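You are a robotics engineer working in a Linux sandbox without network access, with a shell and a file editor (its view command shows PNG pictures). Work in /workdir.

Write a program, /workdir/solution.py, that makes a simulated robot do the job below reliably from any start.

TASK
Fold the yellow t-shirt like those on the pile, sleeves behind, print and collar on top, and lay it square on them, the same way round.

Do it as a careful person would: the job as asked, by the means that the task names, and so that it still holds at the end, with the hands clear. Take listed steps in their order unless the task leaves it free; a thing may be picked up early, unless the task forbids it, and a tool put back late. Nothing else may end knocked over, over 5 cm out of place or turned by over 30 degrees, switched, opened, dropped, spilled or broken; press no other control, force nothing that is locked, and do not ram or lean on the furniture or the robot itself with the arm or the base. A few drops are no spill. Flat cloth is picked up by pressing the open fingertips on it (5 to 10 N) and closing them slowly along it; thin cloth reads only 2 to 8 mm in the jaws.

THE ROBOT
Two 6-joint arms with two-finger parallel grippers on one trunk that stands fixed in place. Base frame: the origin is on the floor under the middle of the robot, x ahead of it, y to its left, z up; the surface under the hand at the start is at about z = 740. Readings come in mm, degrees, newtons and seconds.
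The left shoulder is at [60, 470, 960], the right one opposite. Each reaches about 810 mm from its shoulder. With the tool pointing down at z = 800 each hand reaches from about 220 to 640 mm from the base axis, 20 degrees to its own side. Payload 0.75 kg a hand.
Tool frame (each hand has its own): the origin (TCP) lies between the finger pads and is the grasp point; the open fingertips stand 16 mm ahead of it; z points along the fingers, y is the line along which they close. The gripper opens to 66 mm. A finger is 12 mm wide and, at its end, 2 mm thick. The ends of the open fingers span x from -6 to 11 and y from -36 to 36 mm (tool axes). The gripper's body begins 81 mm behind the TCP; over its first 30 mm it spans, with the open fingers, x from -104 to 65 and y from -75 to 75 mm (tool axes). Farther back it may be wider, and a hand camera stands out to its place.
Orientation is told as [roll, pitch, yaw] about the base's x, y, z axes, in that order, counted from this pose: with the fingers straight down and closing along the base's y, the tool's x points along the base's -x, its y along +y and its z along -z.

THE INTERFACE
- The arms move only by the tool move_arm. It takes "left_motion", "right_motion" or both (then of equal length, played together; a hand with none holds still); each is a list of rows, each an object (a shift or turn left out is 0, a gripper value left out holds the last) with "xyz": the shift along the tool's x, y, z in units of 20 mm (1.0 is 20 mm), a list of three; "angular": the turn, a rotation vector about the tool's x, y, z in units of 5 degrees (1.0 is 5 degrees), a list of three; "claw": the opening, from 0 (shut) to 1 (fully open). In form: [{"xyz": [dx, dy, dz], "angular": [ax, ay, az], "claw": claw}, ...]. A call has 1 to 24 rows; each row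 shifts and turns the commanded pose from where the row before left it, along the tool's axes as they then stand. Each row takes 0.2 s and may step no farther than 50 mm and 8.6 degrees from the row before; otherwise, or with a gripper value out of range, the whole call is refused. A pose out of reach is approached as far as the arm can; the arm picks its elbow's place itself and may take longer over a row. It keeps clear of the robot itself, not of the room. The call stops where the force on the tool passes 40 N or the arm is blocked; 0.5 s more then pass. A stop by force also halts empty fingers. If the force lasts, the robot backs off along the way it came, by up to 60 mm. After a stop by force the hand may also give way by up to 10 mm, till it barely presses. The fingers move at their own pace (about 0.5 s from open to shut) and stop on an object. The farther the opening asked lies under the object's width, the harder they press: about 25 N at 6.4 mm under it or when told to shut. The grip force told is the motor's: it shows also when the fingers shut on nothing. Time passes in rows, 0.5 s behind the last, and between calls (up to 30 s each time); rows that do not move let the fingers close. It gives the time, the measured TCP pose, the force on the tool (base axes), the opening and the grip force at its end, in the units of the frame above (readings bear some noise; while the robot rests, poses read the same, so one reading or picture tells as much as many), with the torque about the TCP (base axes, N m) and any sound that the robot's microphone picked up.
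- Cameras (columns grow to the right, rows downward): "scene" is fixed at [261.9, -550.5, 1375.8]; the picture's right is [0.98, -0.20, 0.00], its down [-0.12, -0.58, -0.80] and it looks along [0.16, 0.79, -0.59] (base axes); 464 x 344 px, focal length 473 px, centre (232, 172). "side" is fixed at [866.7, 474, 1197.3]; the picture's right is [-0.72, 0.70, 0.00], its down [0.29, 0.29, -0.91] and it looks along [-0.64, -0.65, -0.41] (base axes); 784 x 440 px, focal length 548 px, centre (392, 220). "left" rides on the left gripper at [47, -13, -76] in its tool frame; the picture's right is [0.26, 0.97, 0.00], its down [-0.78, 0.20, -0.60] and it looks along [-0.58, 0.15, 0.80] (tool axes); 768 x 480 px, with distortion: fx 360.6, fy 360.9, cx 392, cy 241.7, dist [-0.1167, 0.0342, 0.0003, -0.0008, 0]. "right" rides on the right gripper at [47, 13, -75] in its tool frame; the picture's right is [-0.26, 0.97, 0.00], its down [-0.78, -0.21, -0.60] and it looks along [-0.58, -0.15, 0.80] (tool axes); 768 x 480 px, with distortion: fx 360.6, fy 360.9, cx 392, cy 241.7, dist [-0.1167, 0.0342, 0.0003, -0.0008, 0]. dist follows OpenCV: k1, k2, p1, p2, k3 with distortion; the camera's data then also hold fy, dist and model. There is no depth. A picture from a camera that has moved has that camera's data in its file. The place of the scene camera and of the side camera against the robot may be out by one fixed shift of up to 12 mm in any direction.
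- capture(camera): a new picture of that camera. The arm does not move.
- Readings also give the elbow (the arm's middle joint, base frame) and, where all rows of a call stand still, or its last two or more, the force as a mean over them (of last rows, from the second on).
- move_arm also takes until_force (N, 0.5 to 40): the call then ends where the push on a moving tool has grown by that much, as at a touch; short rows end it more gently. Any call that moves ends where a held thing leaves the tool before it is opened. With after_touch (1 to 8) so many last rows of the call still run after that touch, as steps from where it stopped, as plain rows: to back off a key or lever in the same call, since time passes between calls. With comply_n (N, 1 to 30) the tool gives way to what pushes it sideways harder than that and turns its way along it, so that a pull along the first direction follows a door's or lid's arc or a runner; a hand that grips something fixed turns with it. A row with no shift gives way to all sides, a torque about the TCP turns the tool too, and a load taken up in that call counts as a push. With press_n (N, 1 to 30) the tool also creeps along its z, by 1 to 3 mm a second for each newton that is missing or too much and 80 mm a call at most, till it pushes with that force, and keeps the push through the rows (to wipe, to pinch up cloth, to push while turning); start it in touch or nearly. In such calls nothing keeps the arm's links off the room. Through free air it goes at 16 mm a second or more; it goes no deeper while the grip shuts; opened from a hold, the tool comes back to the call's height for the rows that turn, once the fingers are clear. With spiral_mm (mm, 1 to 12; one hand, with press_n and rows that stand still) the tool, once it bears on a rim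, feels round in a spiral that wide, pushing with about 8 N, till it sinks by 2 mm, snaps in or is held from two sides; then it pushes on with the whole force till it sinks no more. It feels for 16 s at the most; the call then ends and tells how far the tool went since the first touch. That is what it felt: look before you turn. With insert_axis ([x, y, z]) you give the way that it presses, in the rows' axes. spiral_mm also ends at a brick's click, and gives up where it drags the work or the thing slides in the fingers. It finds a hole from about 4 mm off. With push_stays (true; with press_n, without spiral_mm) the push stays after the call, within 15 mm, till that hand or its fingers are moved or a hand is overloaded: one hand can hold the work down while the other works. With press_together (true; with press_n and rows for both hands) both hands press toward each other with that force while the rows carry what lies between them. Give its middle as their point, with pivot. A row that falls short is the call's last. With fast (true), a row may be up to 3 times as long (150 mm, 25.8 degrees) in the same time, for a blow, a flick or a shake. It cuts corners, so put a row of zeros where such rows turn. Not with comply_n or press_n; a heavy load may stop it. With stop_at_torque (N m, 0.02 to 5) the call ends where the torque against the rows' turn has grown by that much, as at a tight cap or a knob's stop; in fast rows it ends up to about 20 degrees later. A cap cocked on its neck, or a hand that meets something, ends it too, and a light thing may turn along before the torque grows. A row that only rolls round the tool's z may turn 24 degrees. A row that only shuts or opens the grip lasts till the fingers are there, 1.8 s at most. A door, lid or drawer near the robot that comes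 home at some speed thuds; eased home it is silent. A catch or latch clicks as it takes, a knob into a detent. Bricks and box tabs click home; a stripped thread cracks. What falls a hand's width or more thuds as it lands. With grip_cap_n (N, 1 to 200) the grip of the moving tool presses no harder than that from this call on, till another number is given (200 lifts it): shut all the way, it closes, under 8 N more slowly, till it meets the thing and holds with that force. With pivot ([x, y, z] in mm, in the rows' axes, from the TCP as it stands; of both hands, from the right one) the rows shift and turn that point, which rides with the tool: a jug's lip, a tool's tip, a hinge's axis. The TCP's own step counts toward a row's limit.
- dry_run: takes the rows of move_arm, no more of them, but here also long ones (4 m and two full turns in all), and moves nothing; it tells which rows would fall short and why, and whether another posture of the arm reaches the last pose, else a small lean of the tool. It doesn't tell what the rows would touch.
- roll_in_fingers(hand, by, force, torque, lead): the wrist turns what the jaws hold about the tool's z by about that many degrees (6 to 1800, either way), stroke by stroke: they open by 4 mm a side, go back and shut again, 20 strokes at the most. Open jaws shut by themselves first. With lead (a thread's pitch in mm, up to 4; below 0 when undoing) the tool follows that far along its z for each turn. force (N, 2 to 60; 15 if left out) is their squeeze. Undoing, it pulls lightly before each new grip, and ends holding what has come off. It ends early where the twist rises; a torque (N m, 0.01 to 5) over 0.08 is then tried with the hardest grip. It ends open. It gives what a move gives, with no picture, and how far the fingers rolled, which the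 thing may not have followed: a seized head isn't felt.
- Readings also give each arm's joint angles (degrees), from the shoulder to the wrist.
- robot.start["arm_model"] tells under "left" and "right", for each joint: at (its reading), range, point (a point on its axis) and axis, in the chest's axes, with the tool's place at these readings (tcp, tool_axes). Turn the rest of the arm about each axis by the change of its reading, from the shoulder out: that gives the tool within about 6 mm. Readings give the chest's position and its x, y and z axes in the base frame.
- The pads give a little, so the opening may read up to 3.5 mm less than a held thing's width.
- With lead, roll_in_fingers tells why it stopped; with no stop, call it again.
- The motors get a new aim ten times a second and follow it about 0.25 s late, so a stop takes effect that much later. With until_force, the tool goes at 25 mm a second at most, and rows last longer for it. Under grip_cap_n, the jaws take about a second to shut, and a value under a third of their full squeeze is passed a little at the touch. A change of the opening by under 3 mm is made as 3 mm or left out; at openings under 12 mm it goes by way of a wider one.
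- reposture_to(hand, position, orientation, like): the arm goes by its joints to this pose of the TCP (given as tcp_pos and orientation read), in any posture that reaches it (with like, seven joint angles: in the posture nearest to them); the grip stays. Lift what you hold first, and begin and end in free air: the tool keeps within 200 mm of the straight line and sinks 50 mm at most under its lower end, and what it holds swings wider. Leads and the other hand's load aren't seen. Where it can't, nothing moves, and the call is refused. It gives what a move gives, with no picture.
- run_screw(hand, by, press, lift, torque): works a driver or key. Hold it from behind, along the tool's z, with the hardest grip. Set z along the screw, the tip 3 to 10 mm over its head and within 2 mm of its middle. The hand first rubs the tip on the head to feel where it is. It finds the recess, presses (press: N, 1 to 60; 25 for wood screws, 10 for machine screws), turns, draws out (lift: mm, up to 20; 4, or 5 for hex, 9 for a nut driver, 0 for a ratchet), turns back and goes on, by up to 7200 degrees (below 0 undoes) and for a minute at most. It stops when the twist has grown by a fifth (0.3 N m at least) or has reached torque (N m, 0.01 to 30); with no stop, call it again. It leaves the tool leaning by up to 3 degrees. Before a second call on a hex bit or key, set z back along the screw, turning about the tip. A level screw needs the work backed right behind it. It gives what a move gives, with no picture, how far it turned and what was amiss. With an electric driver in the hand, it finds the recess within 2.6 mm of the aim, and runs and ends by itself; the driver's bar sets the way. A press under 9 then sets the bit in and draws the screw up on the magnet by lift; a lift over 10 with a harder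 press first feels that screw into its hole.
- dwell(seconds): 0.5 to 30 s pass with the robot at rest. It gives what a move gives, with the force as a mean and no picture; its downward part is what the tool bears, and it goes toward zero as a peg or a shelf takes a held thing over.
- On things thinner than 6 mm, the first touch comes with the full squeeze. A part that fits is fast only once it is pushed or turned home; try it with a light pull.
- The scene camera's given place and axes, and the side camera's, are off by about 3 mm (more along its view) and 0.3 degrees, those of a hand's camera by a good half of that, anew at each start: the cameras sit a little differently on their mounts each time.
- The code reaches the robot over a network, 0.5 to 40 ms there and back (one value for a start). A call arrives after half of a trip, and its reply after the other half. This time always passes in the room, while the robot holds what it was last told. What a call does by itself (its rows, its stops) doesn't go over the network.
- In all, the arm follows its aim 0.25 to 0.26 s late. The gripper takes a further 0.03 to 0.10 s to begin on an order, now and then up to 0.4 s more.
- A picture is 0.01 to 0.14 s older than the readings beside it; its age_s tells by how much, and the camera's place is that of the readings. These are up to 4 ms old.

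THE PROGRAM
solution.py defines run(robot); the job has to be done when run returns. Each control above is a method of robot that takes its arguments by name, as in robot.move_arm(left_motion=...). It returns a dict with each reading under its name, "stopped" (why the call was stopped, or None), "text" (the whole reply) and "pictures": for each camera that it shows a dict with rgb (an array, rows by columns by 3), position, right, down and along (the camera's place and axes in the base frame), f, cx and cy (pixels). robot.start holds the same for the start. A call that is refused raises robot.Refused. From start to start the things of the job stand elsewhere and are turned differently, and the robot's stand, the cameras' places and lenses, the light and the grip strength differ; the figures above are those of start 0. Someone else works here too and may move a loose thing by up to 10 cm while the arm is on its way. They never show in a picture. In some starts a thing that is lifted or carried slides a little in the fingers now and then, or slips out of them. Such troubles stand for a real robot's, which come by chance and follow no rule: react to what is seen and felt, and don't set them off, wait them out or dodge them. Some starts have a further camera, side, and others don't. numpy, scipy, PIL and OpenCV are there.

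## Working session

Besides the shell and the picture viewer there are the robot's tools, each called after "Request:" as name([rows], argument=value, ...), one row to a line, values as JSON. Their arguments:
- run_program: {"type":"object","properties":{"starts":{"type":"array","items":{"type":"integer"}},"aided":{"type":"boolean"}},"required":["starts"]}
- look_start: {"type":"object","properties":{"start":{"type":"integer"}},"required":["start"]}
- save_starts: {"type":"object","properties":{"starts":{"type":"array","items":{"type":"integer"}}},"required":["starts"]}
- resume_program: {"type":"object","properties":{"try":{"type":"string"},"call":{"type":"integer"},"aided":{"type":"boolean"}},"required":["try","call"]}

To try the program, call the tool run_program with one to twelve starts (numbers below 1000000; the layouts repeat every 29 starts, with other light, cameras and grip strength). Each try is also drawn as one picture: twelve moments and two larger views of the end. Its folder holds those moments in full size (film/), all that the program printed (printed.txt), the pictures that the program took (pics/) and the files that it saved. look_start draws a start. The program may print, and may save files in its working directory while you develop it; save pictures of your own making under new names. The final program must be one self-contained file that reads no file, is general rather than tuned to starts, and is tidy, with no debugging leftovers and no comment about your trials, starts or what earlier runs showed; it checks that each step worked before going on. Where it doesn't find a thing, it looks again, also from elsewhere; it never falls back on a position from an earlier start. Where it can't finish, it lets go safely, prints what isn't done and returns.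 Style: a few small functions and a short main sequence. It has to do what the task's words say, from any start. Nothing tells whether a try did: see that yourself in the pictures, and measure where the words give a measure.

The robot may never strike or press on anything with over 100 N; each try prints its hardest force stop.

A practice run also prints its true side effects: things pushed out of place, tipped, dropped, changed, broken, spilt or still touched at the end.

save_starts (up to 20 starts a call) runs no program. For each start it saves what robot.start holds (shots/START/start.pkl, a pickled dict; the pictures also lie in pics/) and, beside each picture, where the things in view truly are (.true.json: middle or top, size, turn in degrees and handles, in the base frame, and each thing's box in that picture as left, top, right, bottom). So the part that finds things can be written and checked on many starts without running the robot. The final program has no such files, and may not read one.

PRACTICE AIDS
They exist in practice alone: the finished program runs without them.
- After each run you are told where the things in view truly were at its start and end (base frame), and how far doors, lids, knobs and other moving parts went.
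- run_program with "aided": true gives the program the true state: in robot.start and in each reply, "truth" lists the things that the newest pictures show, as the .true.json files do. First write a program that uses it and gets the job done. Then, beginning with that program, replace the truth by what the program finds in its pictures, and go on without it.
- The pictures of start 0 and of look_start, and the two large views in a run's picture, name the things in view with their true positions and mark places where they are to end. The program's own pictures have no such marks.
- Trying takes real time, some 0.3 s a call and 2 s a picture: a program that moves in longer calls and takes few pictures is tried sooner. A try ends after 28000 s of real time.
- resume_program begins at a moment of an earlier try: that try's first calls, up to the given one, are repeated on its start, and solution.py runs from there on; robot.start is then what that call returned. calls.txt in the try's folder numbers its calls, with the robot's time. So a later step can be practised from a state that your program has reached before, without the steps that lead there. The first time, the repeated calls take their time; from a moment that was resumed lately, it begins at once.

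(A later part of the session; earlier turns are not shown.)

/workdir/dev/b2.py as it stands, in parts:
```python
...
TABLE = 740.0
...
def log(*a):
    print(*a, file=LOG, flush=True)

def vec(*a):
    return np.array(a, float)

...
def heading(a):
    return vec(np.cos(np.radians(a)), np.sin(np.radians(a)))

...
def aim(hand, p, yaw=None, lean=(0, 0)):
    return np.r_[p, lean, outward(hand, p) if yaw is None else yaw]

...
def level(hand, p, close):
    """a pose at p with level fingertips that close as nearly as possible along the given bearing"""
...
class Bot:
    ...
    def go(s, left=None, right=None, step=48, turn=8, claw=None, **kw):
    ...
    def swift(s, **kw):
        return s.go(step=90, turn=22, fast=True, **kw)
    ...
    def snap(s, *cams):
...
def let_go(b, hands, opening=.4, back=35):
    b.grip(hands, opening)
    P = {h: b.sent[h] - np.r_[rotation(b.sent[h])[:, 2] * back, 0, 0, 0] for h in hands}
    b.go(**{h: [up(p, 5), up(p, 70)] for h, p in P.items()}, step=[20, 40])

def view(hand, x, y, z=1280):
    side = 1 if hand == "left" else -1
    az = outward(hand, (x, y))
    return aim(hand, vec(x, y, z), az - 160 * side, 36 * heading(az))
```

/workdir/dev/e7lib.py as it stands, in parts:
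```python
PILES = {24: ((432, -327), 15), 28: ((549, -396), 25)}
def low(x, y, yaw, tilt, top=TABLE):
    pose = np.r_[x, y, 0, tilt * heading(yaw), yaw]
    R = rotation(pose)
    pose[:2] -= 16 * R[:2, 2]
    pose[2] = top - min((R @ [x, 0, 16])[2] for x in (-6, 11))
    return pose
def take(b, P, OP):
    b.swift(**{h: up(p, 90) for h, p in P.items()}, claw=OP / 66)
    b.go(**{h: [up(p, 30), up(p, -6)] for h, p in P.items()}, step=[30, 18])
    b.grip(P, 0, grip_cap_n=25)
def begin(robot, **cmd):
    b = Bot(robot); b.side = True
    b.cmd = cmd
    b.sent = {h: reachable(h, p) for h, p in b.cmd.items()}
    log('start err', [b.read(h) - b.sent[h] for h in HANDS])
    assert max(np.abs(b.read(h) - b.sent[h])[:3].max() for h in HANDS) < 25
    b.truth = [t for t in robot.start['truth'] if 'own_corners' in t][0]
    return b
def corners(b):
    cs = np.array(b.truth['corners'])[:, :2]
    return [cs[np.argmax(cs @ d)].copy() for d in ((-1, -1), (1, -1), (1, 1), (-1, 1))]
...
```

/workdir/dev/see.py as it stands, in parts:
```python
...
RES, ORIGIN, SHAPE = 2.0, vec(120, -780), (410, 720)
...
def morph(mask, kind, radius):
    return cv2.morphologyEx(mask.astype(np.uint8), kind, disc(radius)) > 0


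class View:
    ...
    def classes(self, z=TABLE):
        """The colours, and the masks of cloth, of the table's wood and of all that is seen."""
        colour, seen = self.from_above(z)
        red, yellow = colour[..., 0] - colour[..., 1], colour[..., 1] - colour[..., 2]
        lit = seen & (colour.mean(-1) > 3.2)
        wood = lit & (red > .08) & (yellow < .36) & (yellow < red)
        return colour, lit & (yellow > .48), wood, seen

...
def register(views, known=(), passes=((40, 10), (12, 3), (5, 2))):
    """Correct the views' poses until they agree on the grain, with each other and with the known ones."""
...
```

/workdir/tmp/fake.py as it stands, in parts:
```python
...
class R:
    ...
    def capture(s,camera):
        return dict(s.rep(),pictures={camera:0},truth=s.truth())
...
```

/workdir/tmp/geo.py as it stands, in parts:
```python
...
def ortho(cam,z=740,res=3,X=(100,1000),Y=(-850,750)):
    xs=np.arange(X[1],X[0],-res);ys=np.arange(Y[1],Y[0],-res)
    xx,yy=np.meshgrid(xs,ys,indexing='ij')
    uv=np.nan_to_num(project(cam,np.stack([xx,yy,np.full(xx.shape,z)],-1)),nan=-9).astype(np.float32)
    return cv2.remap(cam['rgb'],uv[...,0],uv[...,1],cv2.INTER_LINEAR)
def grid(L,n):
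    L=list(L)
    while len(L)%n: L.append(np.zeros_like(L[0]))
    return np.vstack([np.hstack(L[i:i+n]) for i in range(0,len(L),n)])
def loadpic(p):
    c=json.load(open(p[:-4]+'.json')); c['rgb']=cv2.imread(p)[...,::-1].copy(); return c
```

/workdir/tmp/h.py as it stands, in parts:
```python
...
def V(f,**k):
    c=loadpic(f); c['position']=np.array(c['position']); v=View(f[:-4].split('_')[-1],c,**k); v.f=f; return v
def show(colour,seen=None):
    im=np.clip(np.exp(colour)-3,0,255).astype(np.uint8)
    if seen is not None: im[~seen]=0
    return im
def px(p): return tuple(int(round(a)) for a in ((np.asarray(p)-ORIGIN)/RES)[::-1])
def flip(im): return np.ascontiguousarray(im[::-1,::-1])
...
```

```bash
cd /workdir; cat dev/e5.py; echo ------; cat dev/e7lib.py; echo ------; cat dev/e8.py
```

```text
NECK, TIP, HEM = vec(20, 0), vec(108, 268), vec(475, 170)
FOLD = 111

class Frame:
    """u runs from the collar to the hem, v across"""
    def __init__(s, model, seen):
        m, w = (np.array([complex(*p[:2]) for p in P]) for P in (model, seen))
        s.k = np.vdot(m - m.mean(), w - w.mean()); s.k /= abs(s.k)
        s.o = w.mean() - s.k * m.mean()
        s.angle = np.degrees(np.angle(s.k))
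        log("frame", np.round(s.o), round(s.angle), np.round((w - s.o) / s.k - m))
    def __call__(s, u, v):
        z = s.o + s.k * complex(u, v)
        return vec(z.real, z.imag)

def lay(b, L, R, drop, far, yaws, tilt=40, low=22):
    """the hands start at x = far and end at L and R"""
    ends = dict(left=L, right=R)
    rise = {h: aim(h, np.r_[b.cmd[h][:2], max(900, b.cmd[h][2])], b.cmd[h][5]) for h in HANDS}
    high = {h: aim(h, vec(x, ends[h][1], TABLE + drop + 45), y, (20, 0)) for h, x, y in zip(HANDS, far, yaws)}
    mid = {h: aim(h, vec((rise[h][0] + high[h][0]) / 2 - 40, (rise[h][1] + high[h][1]) / 2, TABLE + drop + 20), y, (10, 0)) for h, y in zip(HANDS, yaws)}
    b.go(**{h: [rise[h], mid[h], high[h]] for h in HANDS})
    b.snap('scene', 'side')
    b.go(**{h: [up(high[h], -30), aim(h, np.r_[ends[h] + (60, 0), TABLE + 85], y, (tilt, 0)), aim(h, np.r_[ends[h], TABLE + low], y, (tilt, 0))] for h, y in zip(HANDS, yaws)})

def overview(b, right=True):
    b.swift(left=view('left', 450, 300), right=view('right', 430, -130, 1240) if right else None, claw=1)
    b.snap('scene', 'side', 'left', *(['right'] if right else []))

def run(robot):
    b = Bot(robot)
    b.side = 'side' in robot.start['pictures']
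    th = [t for t in robot.start['truth'] if 'own_corners' in t][0]
    c = np.array(th['centre'])
    var = [478, 463, 440, 461, 432, 466, 391, 389, 444, 409, 359, 499].index(int(c[0]))
    log('variant', var)
    b.pile = max((t for t in robot.start['truth'] if 'size' in t), key=lambda t: t['centre'][2])
    OP = (40, 52, 30)[var % 3]; BITE = (20, 28, 16)[var % 3]
    see = lambda: b.snap('scene', 'side')
    own = lambda: np.array(b.truth['own_corners'])[:, :2]
    b.swift(left=view('left', 450, 330), right=view('right', 450, -440))
    b.snap('left', 'right')
    yA = max(-200, b.pile['centre'][1] + 200)
    s = own()[2]; d = unit(c[:2] - s)
    pinch(b, {'left': (s + 15 * d + 26 * heading(bearing(d) + 90), bearing(d) - 90)}, 52)
    b.go(left=[aim('left', vec(400, 100, 1000)), aim('left', vec(400, 30, 1370), None, 70 * heading(-52))])
    see()
    o = np.array(b.truth['own_corners']); drop = o[0, 2] - TABLE
    b.go(left=[aim('left', vec(400, 70, 1370 - drop - 60), None, 60 * heading(-50)), aim('left', vec(400, 260, 1370 - drop - 170), None, 40 * heading(-32))])
    b.swift(right=aim('right', vec(340, -60, 980), 70))
    see(); b.snap('right')
    pinch(b, {'right': (own()[0] + (-20, 15), 0)}, 40)
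    lay(b, vec(290, yA + 560), vec(290, yA), 300, (660, 660), (-90, 90), 20, 35)
    let_go(b, ['left'], 1)
    overview(b, False)
    # the shoulder
    F = Frame([NECK, TIP], [b.truth['neck'], own()[3]])
    P = pinch(b, {'left': (F(55, 110), F.angle + 90)}, OP)
    y = max(-130, yA)
    yl = P['left'][5] - F.angle - 90
    lay(b, vec(305, y + 418), vec(265, y), 400, (780, 690), (yl, 90), 20, 25)
    see()
    let_go(b, HANDS)
    overview(b)
    # the fold line
    o = own()
    F = Frame([NECK, TIP, HEM], [b.truth['neck'], o[2], o[1]])
    P = pinch(b, {'left': (F(45, FOLD - OP / 2), F.angle + 90), 'right': (F(460, FOLD - OP / 2), F.angle + 90)}, OP)
    yaws = [P[h][5] - F.angle - 90 for h in HANDS]
    XN, YH = 300, -65
    lay(b, vec(XN + OP / 2, YH + 435), vec(XN + OP / 2, YH + 12), 365, (790, 690), yaws, 45)
    see()
    let_go(b, HANDS)
    overview(b)
    # the far flap
    o = own()
    F = Frame([NECK, TIP, HEM], [b.truth['neck'], o[3], o[0]])
    tip, hem = o[3] + heading(F.angle) * 15 - heading(F.angle + 90) * (BITE + 5), o[0] - heading(F.angle) * 15 - heading(F.angle + 90) * BITE
    P = pinch(b, {'left': (tip, F.angle + 90), 'right': (hem, F.angle + 90)}, OP, lift=0)
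    n = heading(F.angle + 90)
    paths = {}
    for h, q in (('left', tip), ('right', hem)):
        r = (q - F(0, FOLD)) @ n
        paths[h] = [aim(h, np.r_[q - n * r * (1 - np.cos(a)), TABLE + 26 + .7 * r * np.sin(a)], P[h][5] + k * ((-90 if h == 'left' else 90) - P[h][5]), 45 * k * n) for k, a in ((k, k * np.pi) for k in (.2, .4, .6, .8, 1))]
    b.go(**paths)
    see()
    let_go(b, HANDS)
    overview(b)
    # the half fold
    a = heading(F.angle)
    if var % 4 < 3:
        P = pinch(b, {'left': (F(475 - BITE, 80), F.angle), 'right': (F(475 - BITE, -80), F.angle)}, OP)
        side = dict(left=80, right=-80)
        def at(y, z): return {h: aim(h, np.r_[F(0, v)[0], y + (F(0, v) - F(0, 0))[1], TABLE + z], P[h][5]) for h, v in side.items()}
        W = [at(-50, 150), at(-50, 310)]
        b.go(**{h: [w[h] for w in W] for h in HANDS})
        see()
        yc = b.truth['neck'][1] + 20 - BITE
        W = [at(yc - 230, 230), at(yc - 130, 170), at(yc - 50, 90), at(yc, 35)]
        b.go(**{h: [w[h] for w in W] for h in HANDS})
        see()
        let_go(b, HANDS)
    else:
        P = pinch(b, {'left': (F(475 - BITE, 0), F.angle)}, OP)
        r = 237 - BITE
        b.go(left=[aim('left', np.r_[F(237 + r * np.cos(k * np.pi), 0), TABLE + 35 + .7 * r * np.sin(k * np.pi)], P['left'][5]) for k in (.2, .4, .6, .8, 1)])
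        see()
        let_go(b, ['left'])
    overview(b)
    # the carry
    o = own(); neck = np.array(b.truth['neck'][:2])
    length = 240 + ((o[0] + o[1]) / 2 - neck + 20 * a) @ a / 2
    G = lambda u, v: neck + a * (u - 20) + n * v
    v = (-107, -107, 0, 107)[var // 3]
    corner = G(length, v); d = unit(G(length / 2, 0) - corner)
    deep = 40 if v else 28
    P = pinch(b, {'right': (corner + deep * d, bearing(-d))}, 60)
    pile = b.pile; pc = np.array(pile['centre'][:2]); pa = pile['yaw'] + 90
    goal = pc - 122 * heading(pa) + v * heading(pa + 90); d2 = unit(pc - goal); span = 2 * np.linalg.norm(pc - goal) - deep
    end = goal + deep * d2
    yaw = P['right'][5] + bearing(d2) - bearing(d) + 180
    yaw = outward('right', end) + wrap(yaw - outward('right', end))
    b.go(right=[aim('right', np.r_[corner + d * 120, TABLE + 200], P['right'][5]), aim('right', np.r_[corner + d * 140, 781 + span + 60], P['right'][5])])
    see()
    b.go(right=aim('right', np.r_[end + d2 * (span + 25), 781 + span + 50], yaw))
    see()
    b.go(right=[aim('right', np.r_[end + d2 * (span + 20), 781 + span + 15], yaw), aim('right', np.r_[end + d2 * 50, 781 + 65], yaw, 30 * d2), aim('right', np.r_[end - 8 * d2, 781 + 24], yaw, 40 * d2)], step=35)
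    see()
    let_go(b, ['right'], .5)
    b.swift(right=view('right', pc[0], pc[1] - 70, 1200), claw=1)
    see(); b.snap('right')
    print(b.last['t'], var)
------

PILES = {24: ((432, -327), 15), 28: ((549, -396), 25)}
def low(x, y, yaw, tilt, top=TABLE):
    pose = np.r_[x, y, 0, tilt * heading(yaw), yaw]
    R = rotation(pose)
    pose[:2] -= 16 * R[:2, 2]
    pose[2] = top - min((R @ [x, 0, 16])[2] for x in (-6, 11))
    return pose
def take(b, P, OP):
    b.swift(**{h: up(p, 90) for h, p in P.items()}, claw=OP / 66)
    b.go(**{h: [up(p, 30), up(p, -6)] for h, p in P.items()}, step=[30, 18])
    b.grip(P, 0, grip_cap_n=25)
def begin(robot, **cmd):
    b = Bot(robot); b.side = True
    b.cmd = cmd
    b.sent = {h: reachable(h, p) for h, p in b.cmd.items()}
    log('start err', [b.read(h) - b.sent[h] for h in HANDS])
    assert max(np.abs(b.read(h) - b.sent[h])[:3].max() for h in HANDS) < 25
    b.truth = [t for t in robot.start['truth'] if 'own_corners' in t][0]
    return b
def corners(b):
    cs = np.array(b.truth['corners'])[:, :2]
    return [cs[np.argmax(cs @ d)].copy() for d in ((-1, -1), (1, -1), (1, 1), (-1, 1))]
def survey(b):
    b.swift(left=view('left', 450, 170), right=view('right', 430, -200, 1240), claw=1)
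    b.snap('scene', 'side', 'left', 'right')
def half_fold(b):
    N, F, _, _ = corners(b)
    P = dict(left=low(F[0] - 15, F[1] + 5, -90, 44), right=low(N[0] + 17, N[1] + 14, 90, 35))
    take(b, P, 44)
    def at(y, z, tl, tr): return dict(left=np.r_[P['left'][0] + 5, y, TABLE + z + (z > 200) * 20, 0, -tl, -90], right=np.r_[P['right'][0] - 5, y, TABLE + z, 0, tr, 90])
    W = [at(-45, 150, 42, 25), at(-45, 295, 42, 10)]
    b.go(**{h: [w[h] for w in W] for h in HANDS}, step=35)
    b.snap('scene', 'side')
    yc = min(190, b.truth['neck'][1] + 10 - 32)
    log('yc', yc)
    W = [at(yc - 200, 200, 42, 15), at(yc - 100, 130, 45, 35), at(yc - 40, 75, 45, 45), at(yc, 40, 45, 45)]
    b.go(**{h: [w[h] for w in W] for h in HANDS}, step=35)
    b.snap('scene', 'side')
    let_go(b, HANDS)
    survey(b)
------

def piles(b):
    r = b.r.capture(camera='right'); r2 = b.r.capture(camera='left')
    log('piles', [(t['centre'], t['yaw']) for t in r['truth'] + r2['truth'] if 'size' in t])

def run(robot):
    b = begin(robot, left=view('left', 450, 170), right=view('right', 430, -200, 1240))
    see = lambda: b.snap('scene', 'side')
    pc, pa = PILES[24]; pc = vec(*pc)
    p = low(*pc, -20, 0, 781)
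    b.swift(right=up(p, 90), claw=1)
    b.go(right=[up(p, 30), up(p, -4)], step=[30, 18])
    b.go(right=up(p, -4) + (0, 0, 0, 0, 0, 45), turn=5)
    piles(b)
    b.go(right=up(p, -4) + (0, -50, 0, 0, 0, 45), step=15)
    b.go(right=up(p, 100) + (0, -50, 0, 0, 0, 45))
    b.swift(right=view('right', 430, -400, 1240))
    piles(b)
    N, F, _, _ = corners(b)
    m = (N + F) / 2
    P = dict(left=low(m[0], m[1] + 8, 0, 8))
    take(b, P, 44)
    L = lambda y, z, lean=0: aim('left', vec(m[0], m[1] + y, TABLE + z), 0, (0, lean))
    b.go(left=[L(40, 80), L(150, 150, -10), L(260, 170, -20), L(340, 150, -25)], step=35)
    see()
    b.go(left=[L(410, 90, -30), L(460, 40, -30)], step=35)
    see()
    let_go(b, ['left'], .5)
    b.swift(left=view('left', 430, 380, 1200), claw=1)
    see(); b.snap('left')
```

```bash
cd /workdir; cat dev/see.py; echo -----; cat tmp/z.py; echo ----; cat tmp/lg.sh; echo ----; cat tmp/h.py; echo ----; cat tmp/st.py; echo ----; cat tmp/fake.py
```

```text
# ---------------------------------------------------------------- seeing

RES, ORIGIN, SHAPE = 2.0, vec(120, -780), (410, 720)
GRID = ORIGIN + RES * np.stack(np.indices(SHAPE), -1)
FINGERS = ([(0, 120), (300, 108), (300, 180), (140, 480), (0, 480)],
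           [(480, 200), (508, 165), (768, 285), (768, 480), (525, 480)])


def blur(image, sigma):
    return cv2.GaussianBlur(image.astype(np.float32), (0, 0), sigma)


def disc(radius):
    return cv2.getStructuringElement(cv2.MORPH_ELLIPSE, (2 * int(radius / RES) + 1,) * 2)


def morph(mask, kind, radius):
    return cv2.morphologyEx(mask.astype(np.uint8), kind, disc(radius)) > 0


class View:
    """One picture, with a correction (turn in degrees, shift in mm) of its camera's pose."""

    def __init__(self, name, picture, turn=(0, 0, 0)):
        self.name, self.picture = name, picture
        self.prior = np.r_[turn, 0, 0, 0]
        self.fix = self.prior.copy()
        self.spread = vec(3, 3, 3, 6, 6, 6) if name in HANDS else vec(.3, .3, .3, 8, 8, 8)
        self.lens = np.array([[picture["f"], 0, picture["cx"]],
                              [0, picture.get("fy", picture["f"]), picture["cy"]], [0, 0, 1.]])
        self.dist = np.array(picture.get("dist", np.zeros(5)), float)
        free = np.ones(picture["rgb"].shape[:2], np.uint8)
        for finger in map(np.array, FINGERS if name in HANDS else ()):
            if name == "right":
                finger[:, 0] = np.where(finger[:, 0] < 768, 784 - finger[:, 0], 0)
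            cv2.fillPoly(free, [finger], 0)
        self.layers = np.dstack([np.log(blur(picture["rgb"], .7) + 3), free]).astype(np.float32)

    def pose(self, fix=None):
        fix = self.fix if fix is None else fix
        axes = np.array([self.picture[k] for k in ("right", "down", "along")], float)
        return self.picture["position"] + fix[3:], cv2.Rodrigues(np.radians(fix[:3]))[0].T @ axes

    def rays(self, xy, z=TABLE):
        position, axes = self.pose()
        return (np.concatenate([xy, np.full(xy.shape[:-1] + (1,), z)], -1) - position) @ axes.T

    def hits(self, rays, fix):
        position, axes = self.pose(fix)
        d = rays @ axes
        return position[:2] + d[:, :2] * (TABLE - position[2]) / d[:, 2:]

    def from_above(self, z=TABLE):
        """The logarithm of the colours on the grid at this height, and where they are seen."""
        rays = self.rays(GRID, z)
        u = rays[..., :2] / np.maximum(rays[..., 2:], 1)
        r = np.minimum((u ** 2).sum(-1, keepdims=True), 3)
        u = u * (1 + self.dist[0] * r + self.dist[1] * r * r) * self.lens.diagonal()[:2] + self.lens[:2, 2]
        top = cv2.remap(self.layers, np.clip(u, -9, 9999).astype(np.float32), None, cv2.INTER_LINEAR)
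        steep = self.pose()[0][2] - z > .33 * np.linalg.norm(rays, axis=-1)
        return top[..., :3], (top[..., 3] > .99) & steep

    def classes(self, z=TABLE):
        """The colours, and the masks of cloth, of the table's wood and of all that is seen."""
        colour, seen = self.from_above(z)
        red, yellow = colour[..., 0] - colour[..., 1], colour[..., 1] - colour[..., 2]
        lit = seen & (colour.mean(-1) > 3.2)
        wood = lit & (red > .08) & (yellow < .36) & (yellow < red)
        return colour, lit & (yellow > .48), wood, seen

    def grain(self):
        """The wood's grain from above, and where it shows."""
        colour, _, wood, _ = self.classes()
        mask = morph(wood, cv2.MORPH_ERODE, 6).astype(np.float32)
        mean = lambda image, sigma: blur(image * mask, sigma) / (blur(mask, sigma) + 1e-4)
        bands = [mean(c, 1.5) - mean(c, 7) for c in (colour[..., 0] - colour[..., 2], colour.mean(-1))]
        return np.dstack([b * mask / (np.sqrt(mean(b * b, 14)) + 1e-3) for b in bands]), mask


def grain_matches(a, b, reach, half=22):
    """Pairs of places at which two views show the same patch of grain."""
    cover = [cv2.blur(mask, (2 * half + 1,) * 2, borderType=cv2.BORDER_CONSTANT) for _, mask in (a, b)]
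    pairs = []
    for i, j in np.argwhere(((cover[0] > .85) & (cover[1] > .6))[half:-half:18, half:-half:18]) * 18:
        i0, j0 = max(i - reach, 0), max(j - reach, 0)
        patch = a[0][i:i + 2 * half + 1, j:j + 2 * half + 1]
        score = cv2.matchTemplate(b[0][i0:i + 2 * half + reach + 1, j0:j + 2 * half + reach + 1], patch, cv2.TM_CCORR)
        u, v = np.unravel_index(score.argmax(), score.shape)
        if score[u, v] > .42 * patch.size and 0 < u < score.shape[0] - 1 and 0 < v < score.shape[1] - 1:
            pairs.append([(i, j), (i0 + u, j0 + v)])
    return ORIGIN + RES * (np.reshape(pairs, (-1, 2, 2)) + half)


def register(views, known=(), passes=((40, 10), (12, 3), (5, 2))):
    """Correct the views' poses until they agree on the grain, with each other and with the known ones."""
    everyone = [*views, *known]
    for reach, tolerance in passes:
        for view in views:
            view.texture = view.grain()
        links = [(i, j, a.rays(m[:, 0]), b.rays(m[:, 1])) for i, a in enumerate(views)
                 for j, b in enumerate(everyone) if j > i
                 for m in [grain_matches(a.texture, b.texture, reach)] if len(m) >= 4]

        def misfit(x):
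            fix = [*x.reshape(-1, 6), *(view.fix for view in known)]
            out = [(f - view.prior) / view.spread for f, view in zip(fix, views)]
            for i, j, a, b in links:
                gap = (everyone[i].hits(a, fix[i]) - everyone[j].hits(b, fix[j])) / tolerance
                size = (gap ** 2).sum(1, keepdims=True) + 1e-9
                out.append(.5 * (gap * np.sqrt(np.log1p(size) / size)).ravel())
            return np.concatenate(out)

        best = least_squares(misfit, np.ravel([view.fix for view in views]), max_nfev=20).x
        for view, fix in zip(views, best.reshape(-1, 6)):
            view.fix = fix
    for view in views:
        view.texture = view.grain()
-----
# zoomed crops round the cloth: z.py dir cols pattern...
import sys,glob; sys.path.insert(0,'/workdir/tmp')
from geo import *
d=glob.glob('runs/'+sys.argv[1]+'*')[0]; L=[]
for spec in sys.argv[3:]:
    name,*at=spec.split('@')
    for f in sorted(glob.glob(f'{d}/pics/{name}.png')):
        c=loadpic(f); im=c['rgb']
        if at:
            p=np.array(eval(at[0]),float); u=project(c,p); r=210*c['f']/((p-c['position'])@c['along'])
            if not np.isfinite(u).all(): continue
            s=200/r; im=cv2.warpAffine(im,np.array([[s,0,200-s*u[0]],[0,s,200-s*u[1]]]),(400,400),flags=cv2.INTER_CUBIC)
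        else:
            s=400/im.shape[1]; im=cv2.warpAffine(im,np.array([[s,0,0],[0,s,0.]]),(400,400))
        cv2.putText(im,f.split('/')[-1][:-4],(3,14),0,.45,(0,255,0),1); L.append(im)
cv2.imwrite('tmp/a.png',grid(L,int(sys.argv[2]))[...,::-1])
----
grep -v "capture\] ('left\|capture\] ('right" runs/$1*/log.txt | cut -c1-${2:-200} | grep -v "^\[move_arm.*None \[\]$"
----
import sys,glob,time,ast,pickle,os; sys.path.insert(0,'/workdir/tmp')
from geo import grid,loadpic
from scipy.optimize import least_squares
from scipy import ndimage
src=open('/workdir/dev/b2.py').read().replace('open("log.txt", "w")','None')
exec(src); exec(open('/workdir/dev/see.py').read())
def V(f,**k):
    c=loadpic(f); c['position']=np.array(c['position']); v=View(f[:-4].split('_')[-1],c,**k); v.f=f; return v
def show(colour,seen=None):
    im=np.clip(np.exp(colour)-3,0,255).astype(np.uint8)
    if seen is not None: im[~seen]=0
    return im
def px(p): return tuple(int(round(a)) for a in ((np.asarray(p)-ORIGIN)/RES)[::-1])
def flip(im): return np.ascontiguousarray(im[::-1,::-1])
def truths(d):
    return [(l[:l.index('{')],ast.literal_eval(l[l.index('{'):])) for l in open(d+'/log.txt') if l.startswith('[capture]')]
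----
# usage: st.py run cam idx,idx.. starts...   ortho views, one row a start
import sys,glob; sys.path.insert(0,'/workdir/tmp')
from geo import *
run,cam,idx=sys.argv[1],sys.argv[2],[int(i) for i in sys.argv[3].split(',')]
L=[];res=2
for s in sys.argv[4:]:
    F=sorted(glob.glob(f'runs/{run}_start{s}/pics/*{cam}.png'))
    for i in idx:
        if i>=len(F): L.append(np.zeros_like(L[0])); continue
        im=ortho(loadpic(F[i]),z=744,res=res,X=(170,770),Y=(-250,500)).copy()
        for x in range(200,800,100):
            for y in range(-200,500,100): cv2.circle(im,((500-y)//res,(770-x)//res),1,(0,255,0) if y else (255,0,0),-1)
        cv2.putText(im,f'{s}:{F[i][-12:-4]}',(3,12),0,.4,(0,255,255)); L.append(im)
cv2.imwrite('tmp/a.png',grid(L,len(idx))[...,::-1])
----
# kinematic stand-in to catch coding errors
import sys,pickle,numpy as np,os
os.chdir('/workdir/tmp'); sys.path.insert(0,'/workdir')
from scipy.spatial.transform import Rotation as Rot
import solution as S
class R:
    Refused=Exception
    def __init__(s):
        s.start=pickle.load(open('/workdir/shots/11/start.pkl','rb')); s.t=0; s.n=0
        s.p={h:np.array(s.start[h+'_tcp_pos'],float) for h in S.HANDS}
        s.R={h:Rot.from_euler('xyz',s.start[h+'_orientation'],degrees=True).as_matrix()@S.DOWN for h in S.HANDS}
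        s.start['truth']=s.truth()
    def truth(s):
        st=[dict(own_corners=[[461,243,741],[489,202,742],[429,103,764],[447,170,741]],neck=[460,173,803]),
            dict(own_corners=[[415,-2,865],[398,175,755],[417,241,1068],[395,80,741]],neck=[317,262,854]),
            dict(own_corners=[[294,-205,781],[351,0,742],[329,308,748],[558,-29,751]],neck=[428,212,742]),
            dict(own_corners=[[240,-140,781],[580,-140,742],[678,227,748],[358,220,751]],neck=[410,315,742]),
            dict(own_corners=[[580,-65,781],[360,-65,742],[460,300,748],[678,302,751]],neck=[410,390,742]),
            dict(own_corners=[[460,180,781],[360,180,742],[460,80,748],[360,80,751]],neck=[410,160,742])][min(s.n,5)]
        return [dict(st,centre=[float(sys.argv[1]),200,780]),dict(size=1,centre=[483,-421,771],yaw=-107)]
    def rep(s):
        d=dict(t=round(s.t,1),stopped=None,text='')
        for h in S.HANDS:
            d.update({h+'_tcp_pos':list(s.p[h]),h+'_orientation':list(Rot.from_matrix(s.R[h]@S.DOWN).as_euler('xyz',degrees=True)),h+'_force':0,h+'_gripper_width':4,h+'_gripper_force':25})
        return d
    def move_arm(s,fast=False,**k):
        if 'grip_cap_n' in k: s.n+=1
        for h in S.HANDS:
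            rows=k.get(h+'_motion',[])
            for r in rows:
                x=np.array(r.get('xyz',[0,0,0]))*20;a=np.array(r.get('angular',[0,0,0]))*5
                assert np.linalg.norm(x)<=(150 if fast else 50) and np.linalg.norm(a)<=(25.8 if fast else 8.6)
                s.p[h]=s.p[h]+s.R[h]@x; s.R[h]=s.R[h]@Rot.from_rotvec(a,degrees=True).as_matrix()
                q=S.Bot.read(type('B',(),{'last':s.rep()}),h)
                if S.slack(h,q[:3],q[3:5])[0]<-4: S.log('  !! path',h,q,S.slack(h,q[:3],q[3:5]))
        s.t+=.5+.2*max(len(k.get(h+'_motion',[])) for h in S.HANDS)
        return s.rep()
    def capture(s,camera):
        return dict(s.rep(),pictures={camera:0},truth=s.truth())
S.run(R())
```

```bash
cd /workdir; grep "capture" runs/017_start24/log.txt | tail -2 | cut -c1-700; grep piles runs/017_start24/log.txt; cat tmp/geo.py | head -60; cat shots/24/pics/000_scene.true.json | head -c 1500
```

```text
[capture] ('scene', 'side') {'centre': [423.0, 389.0, 753.0], 'corners': [[311.0, 483.0, 754.0], [314.0, 280.0, 754.0], [533.0, 293.0, 742.0], [526.0, 482.0, 769.0]], 'top_z': 787.0, 'own_corners': [[503.0, 284.0, 742.0], [376.0, 289.0, 743.0], [477.0, 344.0, 757.0], [389.0, 384.0, 745.0]], 'lies_open': 0.28, 'neck': [408.0, 269.0, 742.0]}
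[capture] ('left',) {'centre': [423.0, 389.0, 753.0], 'corners': [[311.0, 483.0, 754.0], [314.0, 280.0, 754.0], [533.0, 293.0, 742.0], [526.0, 482.0, 769.0]], 'top_z': 787.0, 'own_corners': [[503.0, 284.0, 742.0], [376.0, 289.0, 743.0], [477.0, 344.0, 757.0], [389.0, 384.0, 745.0]], 'lies_open': 0.28, 'neck': [408.0, 269.0, 742.0]}
piles [([432.0, -327.0, 771.0], -75.0), ([442.0, -314.0, 750.0], -77.0), ([432.0, -327.0, 771.0], -75.0), ([442.0, -314.0, 750.0], -77.0)]
piles []
import numpy as np,cv2,json
def project(cam,P):
    d=np.asarray(P,float)-np.asarray(cam['position'])
    z=d@np.asarray(cam['along']); zz=np.where(z>1,z,np.nan)
    x=d@np.asarray(cam['right'])/zz; y=d@np.asarray(cam['down'])/zz
    if 'dist' in cam:
        k1,k2,p1,p2,k3=cam['dist']; r=x*x+y*y; g=1+k1*r+k2*r*r
        g=np.where(r<2.5,g,np.nan)
        x,y=x*g+2*p1*x*y+p2*(r+2*x*x),y*g+p1*(r+2*y*y)+2*p2*x*y
    return np.stack([cam['f']*x+cam['cx'],cam.get('fy',cam['f'])*y+cam['cy']],-1)
def ortho(cam,z=740,res=3,X=(100,1000),Y=(-850,750)):
    xs=np.arange(X[1],X[0],-res);ys=np.arange(Y[1],Y[0],-res)
    xx,yy=np.meshgrid(xs,ys,indexing='ij')
    uv=np.nan_to_num(project(cam,np.stack([xx,yy,np.full(xx.shape,z)],-1)),nan=-9).astype(np.float32)
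    return cv2.remap(cam['rgb'],uv[...,0],uv[...,1],cv2.INTER_LINEAR)
def grid(L,n):
    L=list(L)
    while len(L)%n: L.append(np.zeros_like(L[0]))
    return np.vstack([np.hstack(L[i:i+n]) for i in range(0,len(L),n)])
def loadpic(p):
    c=json.load(open(p[:-4]+'.json')); c['rgb']=cv2.imread(p)[...,::-1].copy(); return c
{"time_s": 0.0, "things": [{"name": "yellow t-shirt", "centre": [466.0, 291.0, 777.0], "corners": [[375.0, 270.0, 775.0], [445.0, 180.0, 749.0], [578.0, 286.0, 755.0], [418.0, 374.0, 795.0]], "top_z": 847.0, "own_corners": [[439.0, 329.0, 741.0], [477.0, 296.0, 742.0], [448.0, 187.0, 741.0], [444.0, 255.0, 741.0]], "lies_open": 0.16, "neck": [460.0, 258.0, 801.0], "box": [264, 261, 388, 344]}, {"name": "folded yellow t-shirt", "centre": [432.0, -327.0, 771.0], "size": [215.0, 244.0, 21.0], "yaw": -75.0, "tilt": 0, "foot_top_z": [761.0, 781.0], "box": [0, 169, 75, 271]}, {"name": "folded yellow t-shirt", "centre": [442.0, -314.0, 750.0], "size": [215.0, 244.0, 21.0], "yaw": -77.0, "tilt": 0, "foot_top_z": [738.0, 762.0], "box": [0, 182, 81, 281]}]}
```

```bash
cd /workdir; cat > tmp/tb.py <<'E'
import sys,glob,json; sys.path.insert(0,'/workdir/tmp')
from geo import *
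L=[]
for s in range(29):
    c=loadpic(f'shots/{s}/pics/000_scene.png')
    im=ortho(c,z=740,res=5,X=(100,1000),Y=(-900,700)).copy()
    sd=glob.glob(f'shots/{s}/pics/000_side.png')
    if sd:
        im2=ortho(loadpic(sd[0]),z=740,res=5,X=(100,1000),Y=(-900,700))
        m=im.sum(-1)==0; im[m]=im2[m]
    for x in range(200,1000,200):
        for y in range(-800,700,200): cv2.circle(im,((700-y)//5,(1000-x)//5),1,(0,255,0) if y else (255,0,0),-1)
    cv2.putText(im,str(s),(3,12),0,.5,(0,255,255)); L.append(im)
cv2.imwrite('tmp/a.png',grid(L,5)[...,::-1])
E
python3 tmp/tb.py
```

```text
(no output)
```

View /workdir/tmp/a.png

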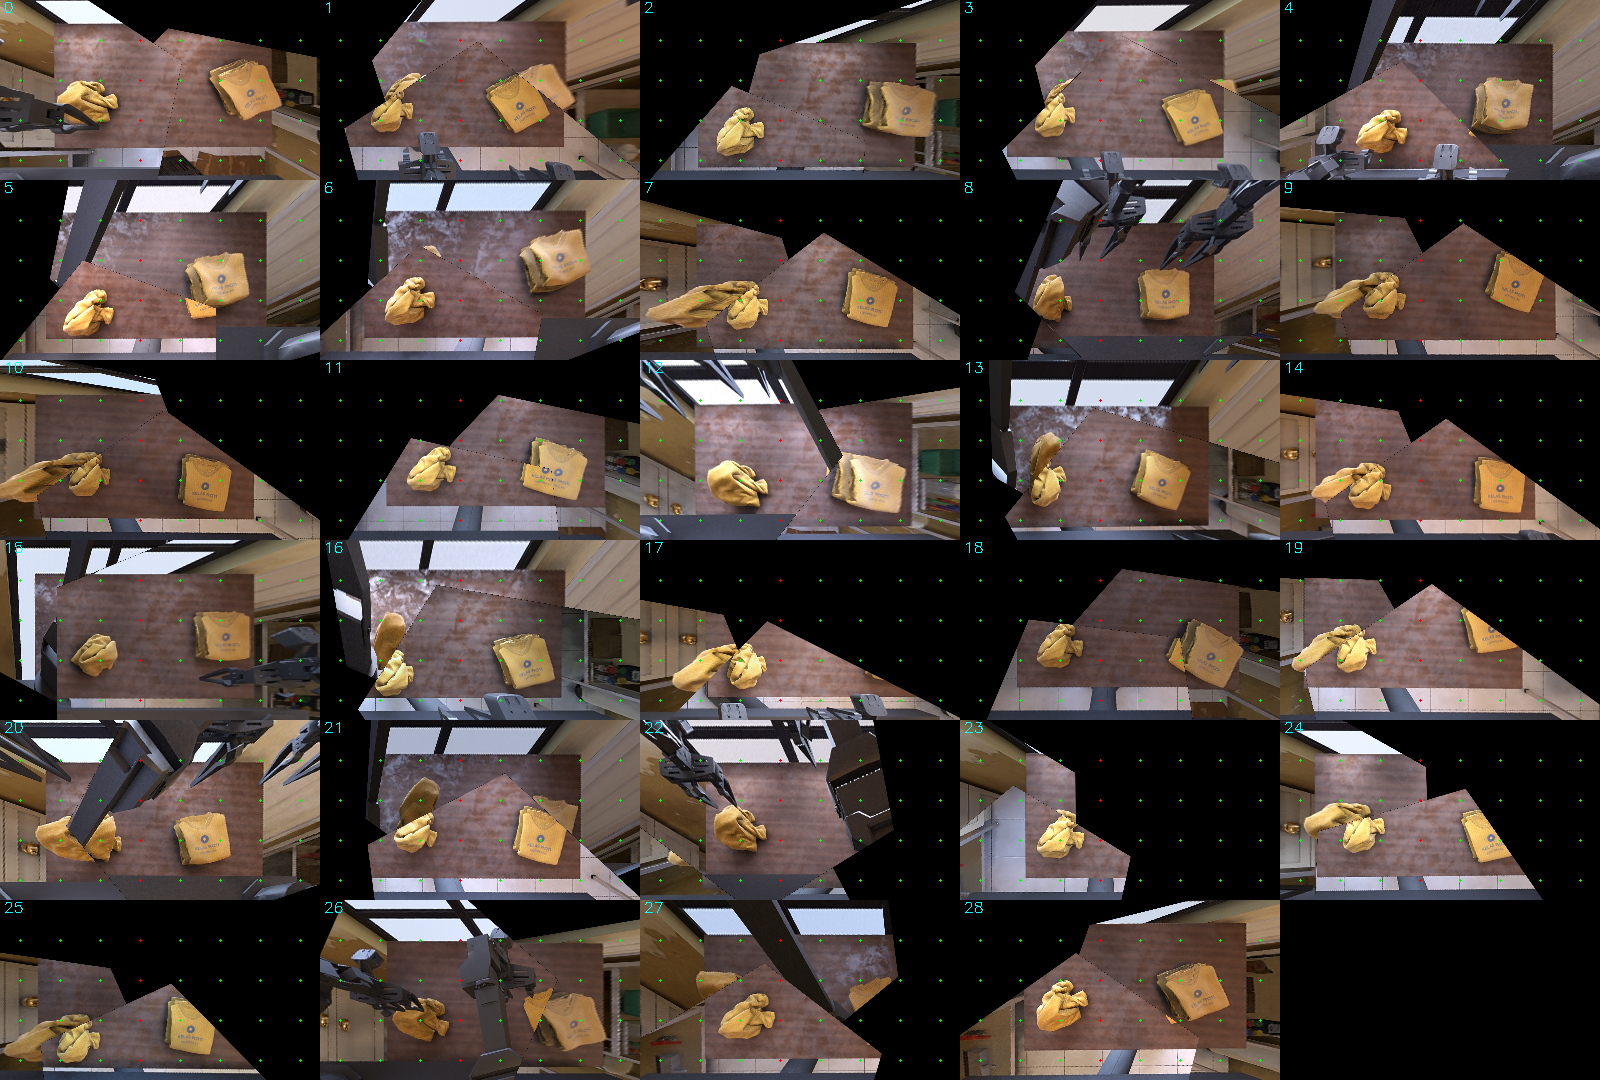

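```bash
cd /workdir; cat > dev/e8.py <<'E'

def piles(b):
    for c in ('right', 'scene', 'side', 'left'):
        r = b.r.capture(camera=c)
        P = [(t['centre'], t['yaw'] + 90) for t in r['truth'] if 'size' in t]
        if len(P) == 2: break
    log('piles', P)
    return vec(*P[0][0][:2]), P[0][1]

def shove(b, pc, pa, local, push, length):
    e, n = heading(pa), heading(pa + 90)
    q = pc + local[0] * e + local[1] * n
    d = heading(pa + push)
    at = lambda s, z: aim('right', np.r_[q + d * s, TABLE + z], None, 20 * d)
    b.swift(right=at(-35, 130), claw=0)
    b.go(right=[at(-35, 22), at(length, 22)], step=[30, 15])
    b.go(right=[at(length - 20, 30), at(length - 20, 140)])

def run(robot):
    b = begin(robot, left=view('left', 450, 170), right=view('right', 430, -200, 1240))
    see = lambda: b.snap('scene', 'side')
    pc, pa = PILES[24]; pc = vec(*pc) + (5, 6)
    shove(b, pc, pa, (-95, -107), 90, 70)
    b.swift(right=view('right', 430, -330, 1240), claw=1)
    pc, pa = piles(b)
    N, F, _, _ = corners(b)
    m = (N + F) / 2
    P = dict(right=low(m[0], m[1] + 8, 0, 8))
    P = dict(right=level('right', np.r_[m[0], m[1] + 8, TABLE + 16], 90))
    log(P)
    yaw = P['right'][5]
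    take(b, P, 44)
    R = lambda x, y, z, lean=0: aim('right', vec(x, y, TABLE + z), yaw, (0, lean))
    edge = pc[1] + 107
    b.go(right=[R(m[0], m[1] - 40, 90), R(m[0], edge + 40, 150), R(m[0], edge - 50, 150)], step=35)
    see()
    b.go(right=[R(m[0], edge - 140, 130)], step=35)
    see()
    b.go(right=[R(m[0], edge - 230, 75)], step=35)
    see()
    let_go(b, ['right'], .5)
    b.swift(right=view('right', 430, -330, 1200), claw=1)
    see(); b.snap('right')
E
cat dev/b2.py dev/e7lib.py dev/e8.py > solution.py
```

```text
(no output)
```

Request:
resume_program(try="013_start24", call=92, aided=true)

```text
start 24: the program crashed; ended at 111 s after 8 calls; force stops 0; side effects: none; picture: runs/018_start24/film.png
truly, at the start (base frame, mm): yellow t-shirt middle [466.0, 291.0, 777.0], its own corners (two of the hem, then the upper outer ends) [[439.0, 329.0, 741.0], [477.0, 296.0, 742.0], [448.0, 187.0, 741.0], [444.0, 255.0, 741.0]], the middle of its top edge [460.0, 258.0, 801.0], 16% lying open; folded yellow t-shirt middle [432.0, -327.0, 771.0], turned -75.0 degrees; folded yellow t-shirt middle [442.0, -314.0, 750.0], turned -77.0 degrees
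truly, at the end (base frame, mm): yellow t-shirt middle [425.0, 118.0, 753.0], its own corners (two of the hem, then the upper outer ends) [[500.0, 190.0, 773.0], [381.0, 209.0, 780.0], [481.0, 156.0, 752.0], [395.0, 124.0, 758.0]], the middle of its top edge [415.0, 237.0, 742.0], 28% lying open
Traceback (most recent call last):
  File "solution.py", line 233, in run
    pc, pa = piles(b)
             ~~~~~^^^
  File "solution.py", line 216, in piles
    return vec(*P[0][0][:2]), P[0][1]
                ~^^^
IndexError: list index out of range
```

```bash
cd /workdir; sh tmp/lg.sh 018 260; ls runs/018*/pics | tr '\n' ' '
```

```text
start err [array([-2.7,  1.5, -3.2, -1. ,  0.6,  0.4]), array([-4.3,  2.4, -2.4, -1.4,  0.3,  0. ])]
    right 10 cmd [ 382. -483.  870.   -5.   19.   -2.] err [2. 5. 8. 0. 1. 1.] F [1.1, -0.6, 3.2] w 0.0 23.3
    right 12 cmd [ 355. -381.  762.   -5.   19.   17.] err [-2.  4.  2. -0.  1. -0.] F [5.6, -0.1, -3.4] w 0.0 23.4
    right 4 cmd [ 360. -401.  880.   -5.   19.   13.] err [-6.  5. -3. -1.  1.  1.] F [-1.1, 0.3, -3.8] w 0.0 22.5
    right 9 cmd [ 430. -330. 1240.   34.   13.  181.] err [-3. -6.  1. -0.  1. -0.] F [-4.8, -2.4, -6.5] w 66.0 0.0
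piles []
111_right.json 111_right.png 117_right.json 117_right.png 118_scene.json 118_scene.png 119_side.json 119_side.png 120_left.json 120_left.png 
```

```bash
cd /workdir; python3 tmp/z.py 018 3 '117_right' '118_scene' '119_side'; cat runs/018*/calls.txt | tail -12 | cut -c1-150
```

```text
89 101.7 s capture
90 101.7 s capture
91 101.7 s capture
92 101.7 s capture
93 104.3 s move_arm
94 107.2 s move_arm
95 108.5 s move_arm
96 111.0 s move_arm
97 111.1 s capture
98 111.1 s capture
99 111.1 s capture
100 111.1 s capture
```

View /workdir/runs/018_start24/pics/117_right.png

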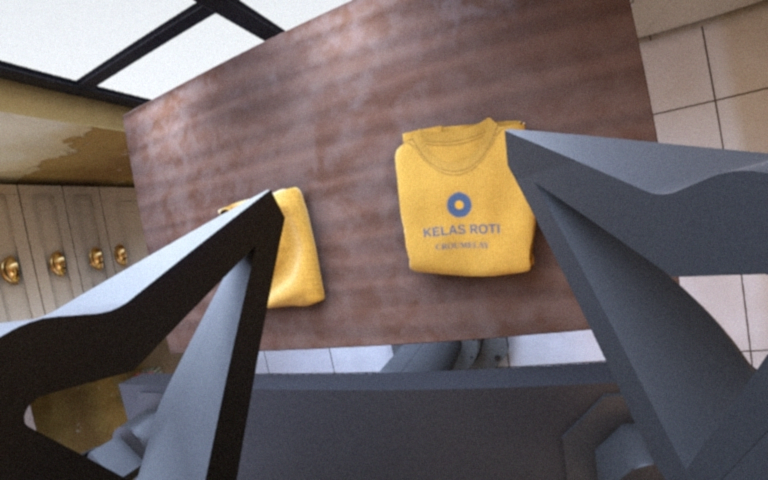

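```bash
cd /workdir; cat > tmp/pp.py <<'E'
import sys; sys.path.insert(0,'/workdir/tmp')
from h import *
d=glob.glob('runs/'+sys.argv[1]+'*')[0]
fixed=[V(f) for f in sorted(glob.glob('shots/24/pics/000_s*.png'))]
hands=[V(f'{d}/pics/{n}.png') for n in sys.argv[2:]]
register(fixed+hands)
L=[]
for v in hands:
    colour,cloth,wood,seen=v.classes(778)
    m=morph(cloth,cv2.MORPH_CLOSE,12)
    cs=cv2.findContours(m.astype(np.uint8),cv2.RETR_EXTERNAL,cv2.CHAIN_APPROX_NONE)[0]
    im=show(colour,seen)
    for c in cs:
        if cv2.contourArea(c)*4>20000:
            r=cv2.minAreaRect(c[:,0,::-1].astype(np.float32)*RES+ORIGIN.astype(np.float32)); print(v.f,v.fix,np.round(r[0]),np.round(r[1]),round(r[2],1))
            cv2.polylines(im,[np.array([px(p) for p in cv2.boxPoints(r)])],True,(0,255,0))
    L.append(flip(im))
cv2.imwrite('tmp/a.png',grid(L,2)[...,::-1])
E
python3 tmp/pp.py 018 111_right 117_right 120_left
```

```text
runs/018_start24/pics/111_right.png [ 0.9 -0.4  2.5  1.1  0.8 -1.3] [728. 568.] [212. 154.] 75.5
runs/018_start24/pics/111_right.png [ 0.9 -0.4  2.5  1.1  0.8 -1.3] [421. 114.] [220. 210.] 90.0
runs/018_start24/pics/117_right.png [ 0.8 -0.2  2.4  1.   0.9 -0. ] [732. 564.] [219. 140.] 75.7
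runs/018_start24/pics/117_right.png [ 0.8 -0.2  2.4  1.   0.9 -0. ] [ 444. -268.] [180. 240.] 90.0
runs/018_start24/pics/120_left.png [ 0.3  0.7  1.  -2.4 -0.   0.3] [ 447. -267.] [220. 226.] 84.8
runs/018_start24/pics/120_left.png [ 0.3  0.7  1.  -2.4 -0.   0.3] [420. 130.] [212. 212.] 90.0
```

View /workdir/tmp/a.png

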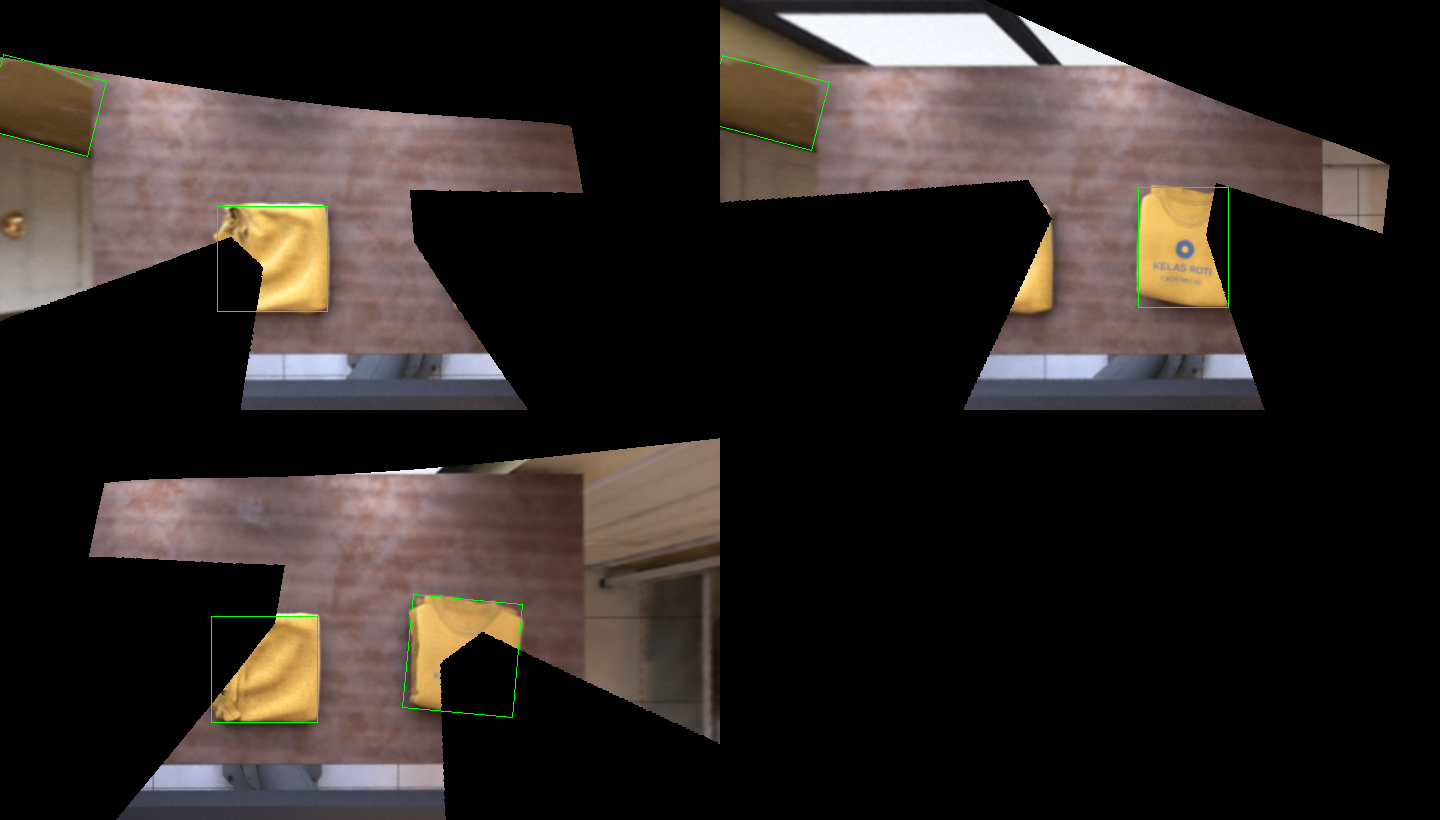

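```bash
cd /workdir; cat > dev/e8.py <<'E'

def run(robot):
    b = begin(robot, left=view('left', 450, 170), right=view('right', 430, -330, 1240))
    see = lambda: b.snap('scene', 'side')
    pc = vec(444, -272)
    N, F, _, _ = corners(b)
    m = (N + F) / 2
    P = dict(right=level('right', np.r_[m[0], m[1] + 8, TABLE + 16], 90))
    log(P)
    yaw = P['right'][5]
    take(b, P, 44)
    R = lambda x, y, z, lean=0: aim('right', vec(x, y, TABLE + z), yaw, (0, lean))
    edge = pc[1] + 107
    b.go(right=[R(m[0], m[1] - 40, 90), R(m[0] + 10, edge + 40, 150), R(pc[0], edge - 40, 150)], step=35)
    see()
    b.go(right=[R(pc[0], edge - 130, 130)], step=35)
    see()
    b.go(right=[R(pc[0] - 10, edge - 215, 75)], step=35)
    see()
    let_go(b, ['right'], .5)
    b.swift(right=view('right', 430, -290, 1200), claw=1)
    see(); b.snap('right')
E
cat dev/b2.py dev/e7lib.py dev/e8.py > solution.py; sed -i "s/b.truth = \[t for t in robot.start\['truth'\] if 'own_corners' in t\]\[0\]/b.truth = ([t for t in robot.start['truth'] if 'own_corners' in t] or [None])[0]/" dev/e7lib.py; cat dev/b2.py dev/e7lib.py dev/e8.py > solution.py
```

```text
(no output)
```

Request:
resume_program(try="018_start24", call=100, aided=true)

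```text
start 24: the program ran to its end; ended at 127 s after 18 calls; force stops 0; side effects: none; picture: runs/019_start24/film.png
truly, at the start (base frame, mm): yellow t-shirt middle [466.0, 291.0, 777.0], its own corners (two of the hem, then the upper outer ends) [[439.0, 329.0, 741.0], [477.0, 296.0, 742.0], [448.0, 187.0, 741.0], [444.0, 255.0, 741.0]], the middle of its top edge [460.0, 258.0, 801.0], 16% lying open; folded yellow t-shirt middle [432.0, -327.0, 771.0], turned -75.0 degrees; folded yellow t-shirt middle [442.0, -314.0, 750.0], turned -77.0 degrees
truly, at the end (base frame, mm): yellow t-shirt middle [419.0, -282.0, 792.0], its own corners (two of the hem, then the upper outer ends) [[466.0, -155.0, 800.0], [364.0, -185.0, 792.0], [462.0, -233.0, 793.0], [387.0, -289.0, 809.0]], the middle of its top edge [379.0, -173.0, 783.0], 27% lying open; folded yellow t-shirt middle [446.0, -277.0, 771.0], turned -97.0 degrees; folded yellow t-shirt middle [449.0, -283.0, 750.0], turned -94.0 degrees
```

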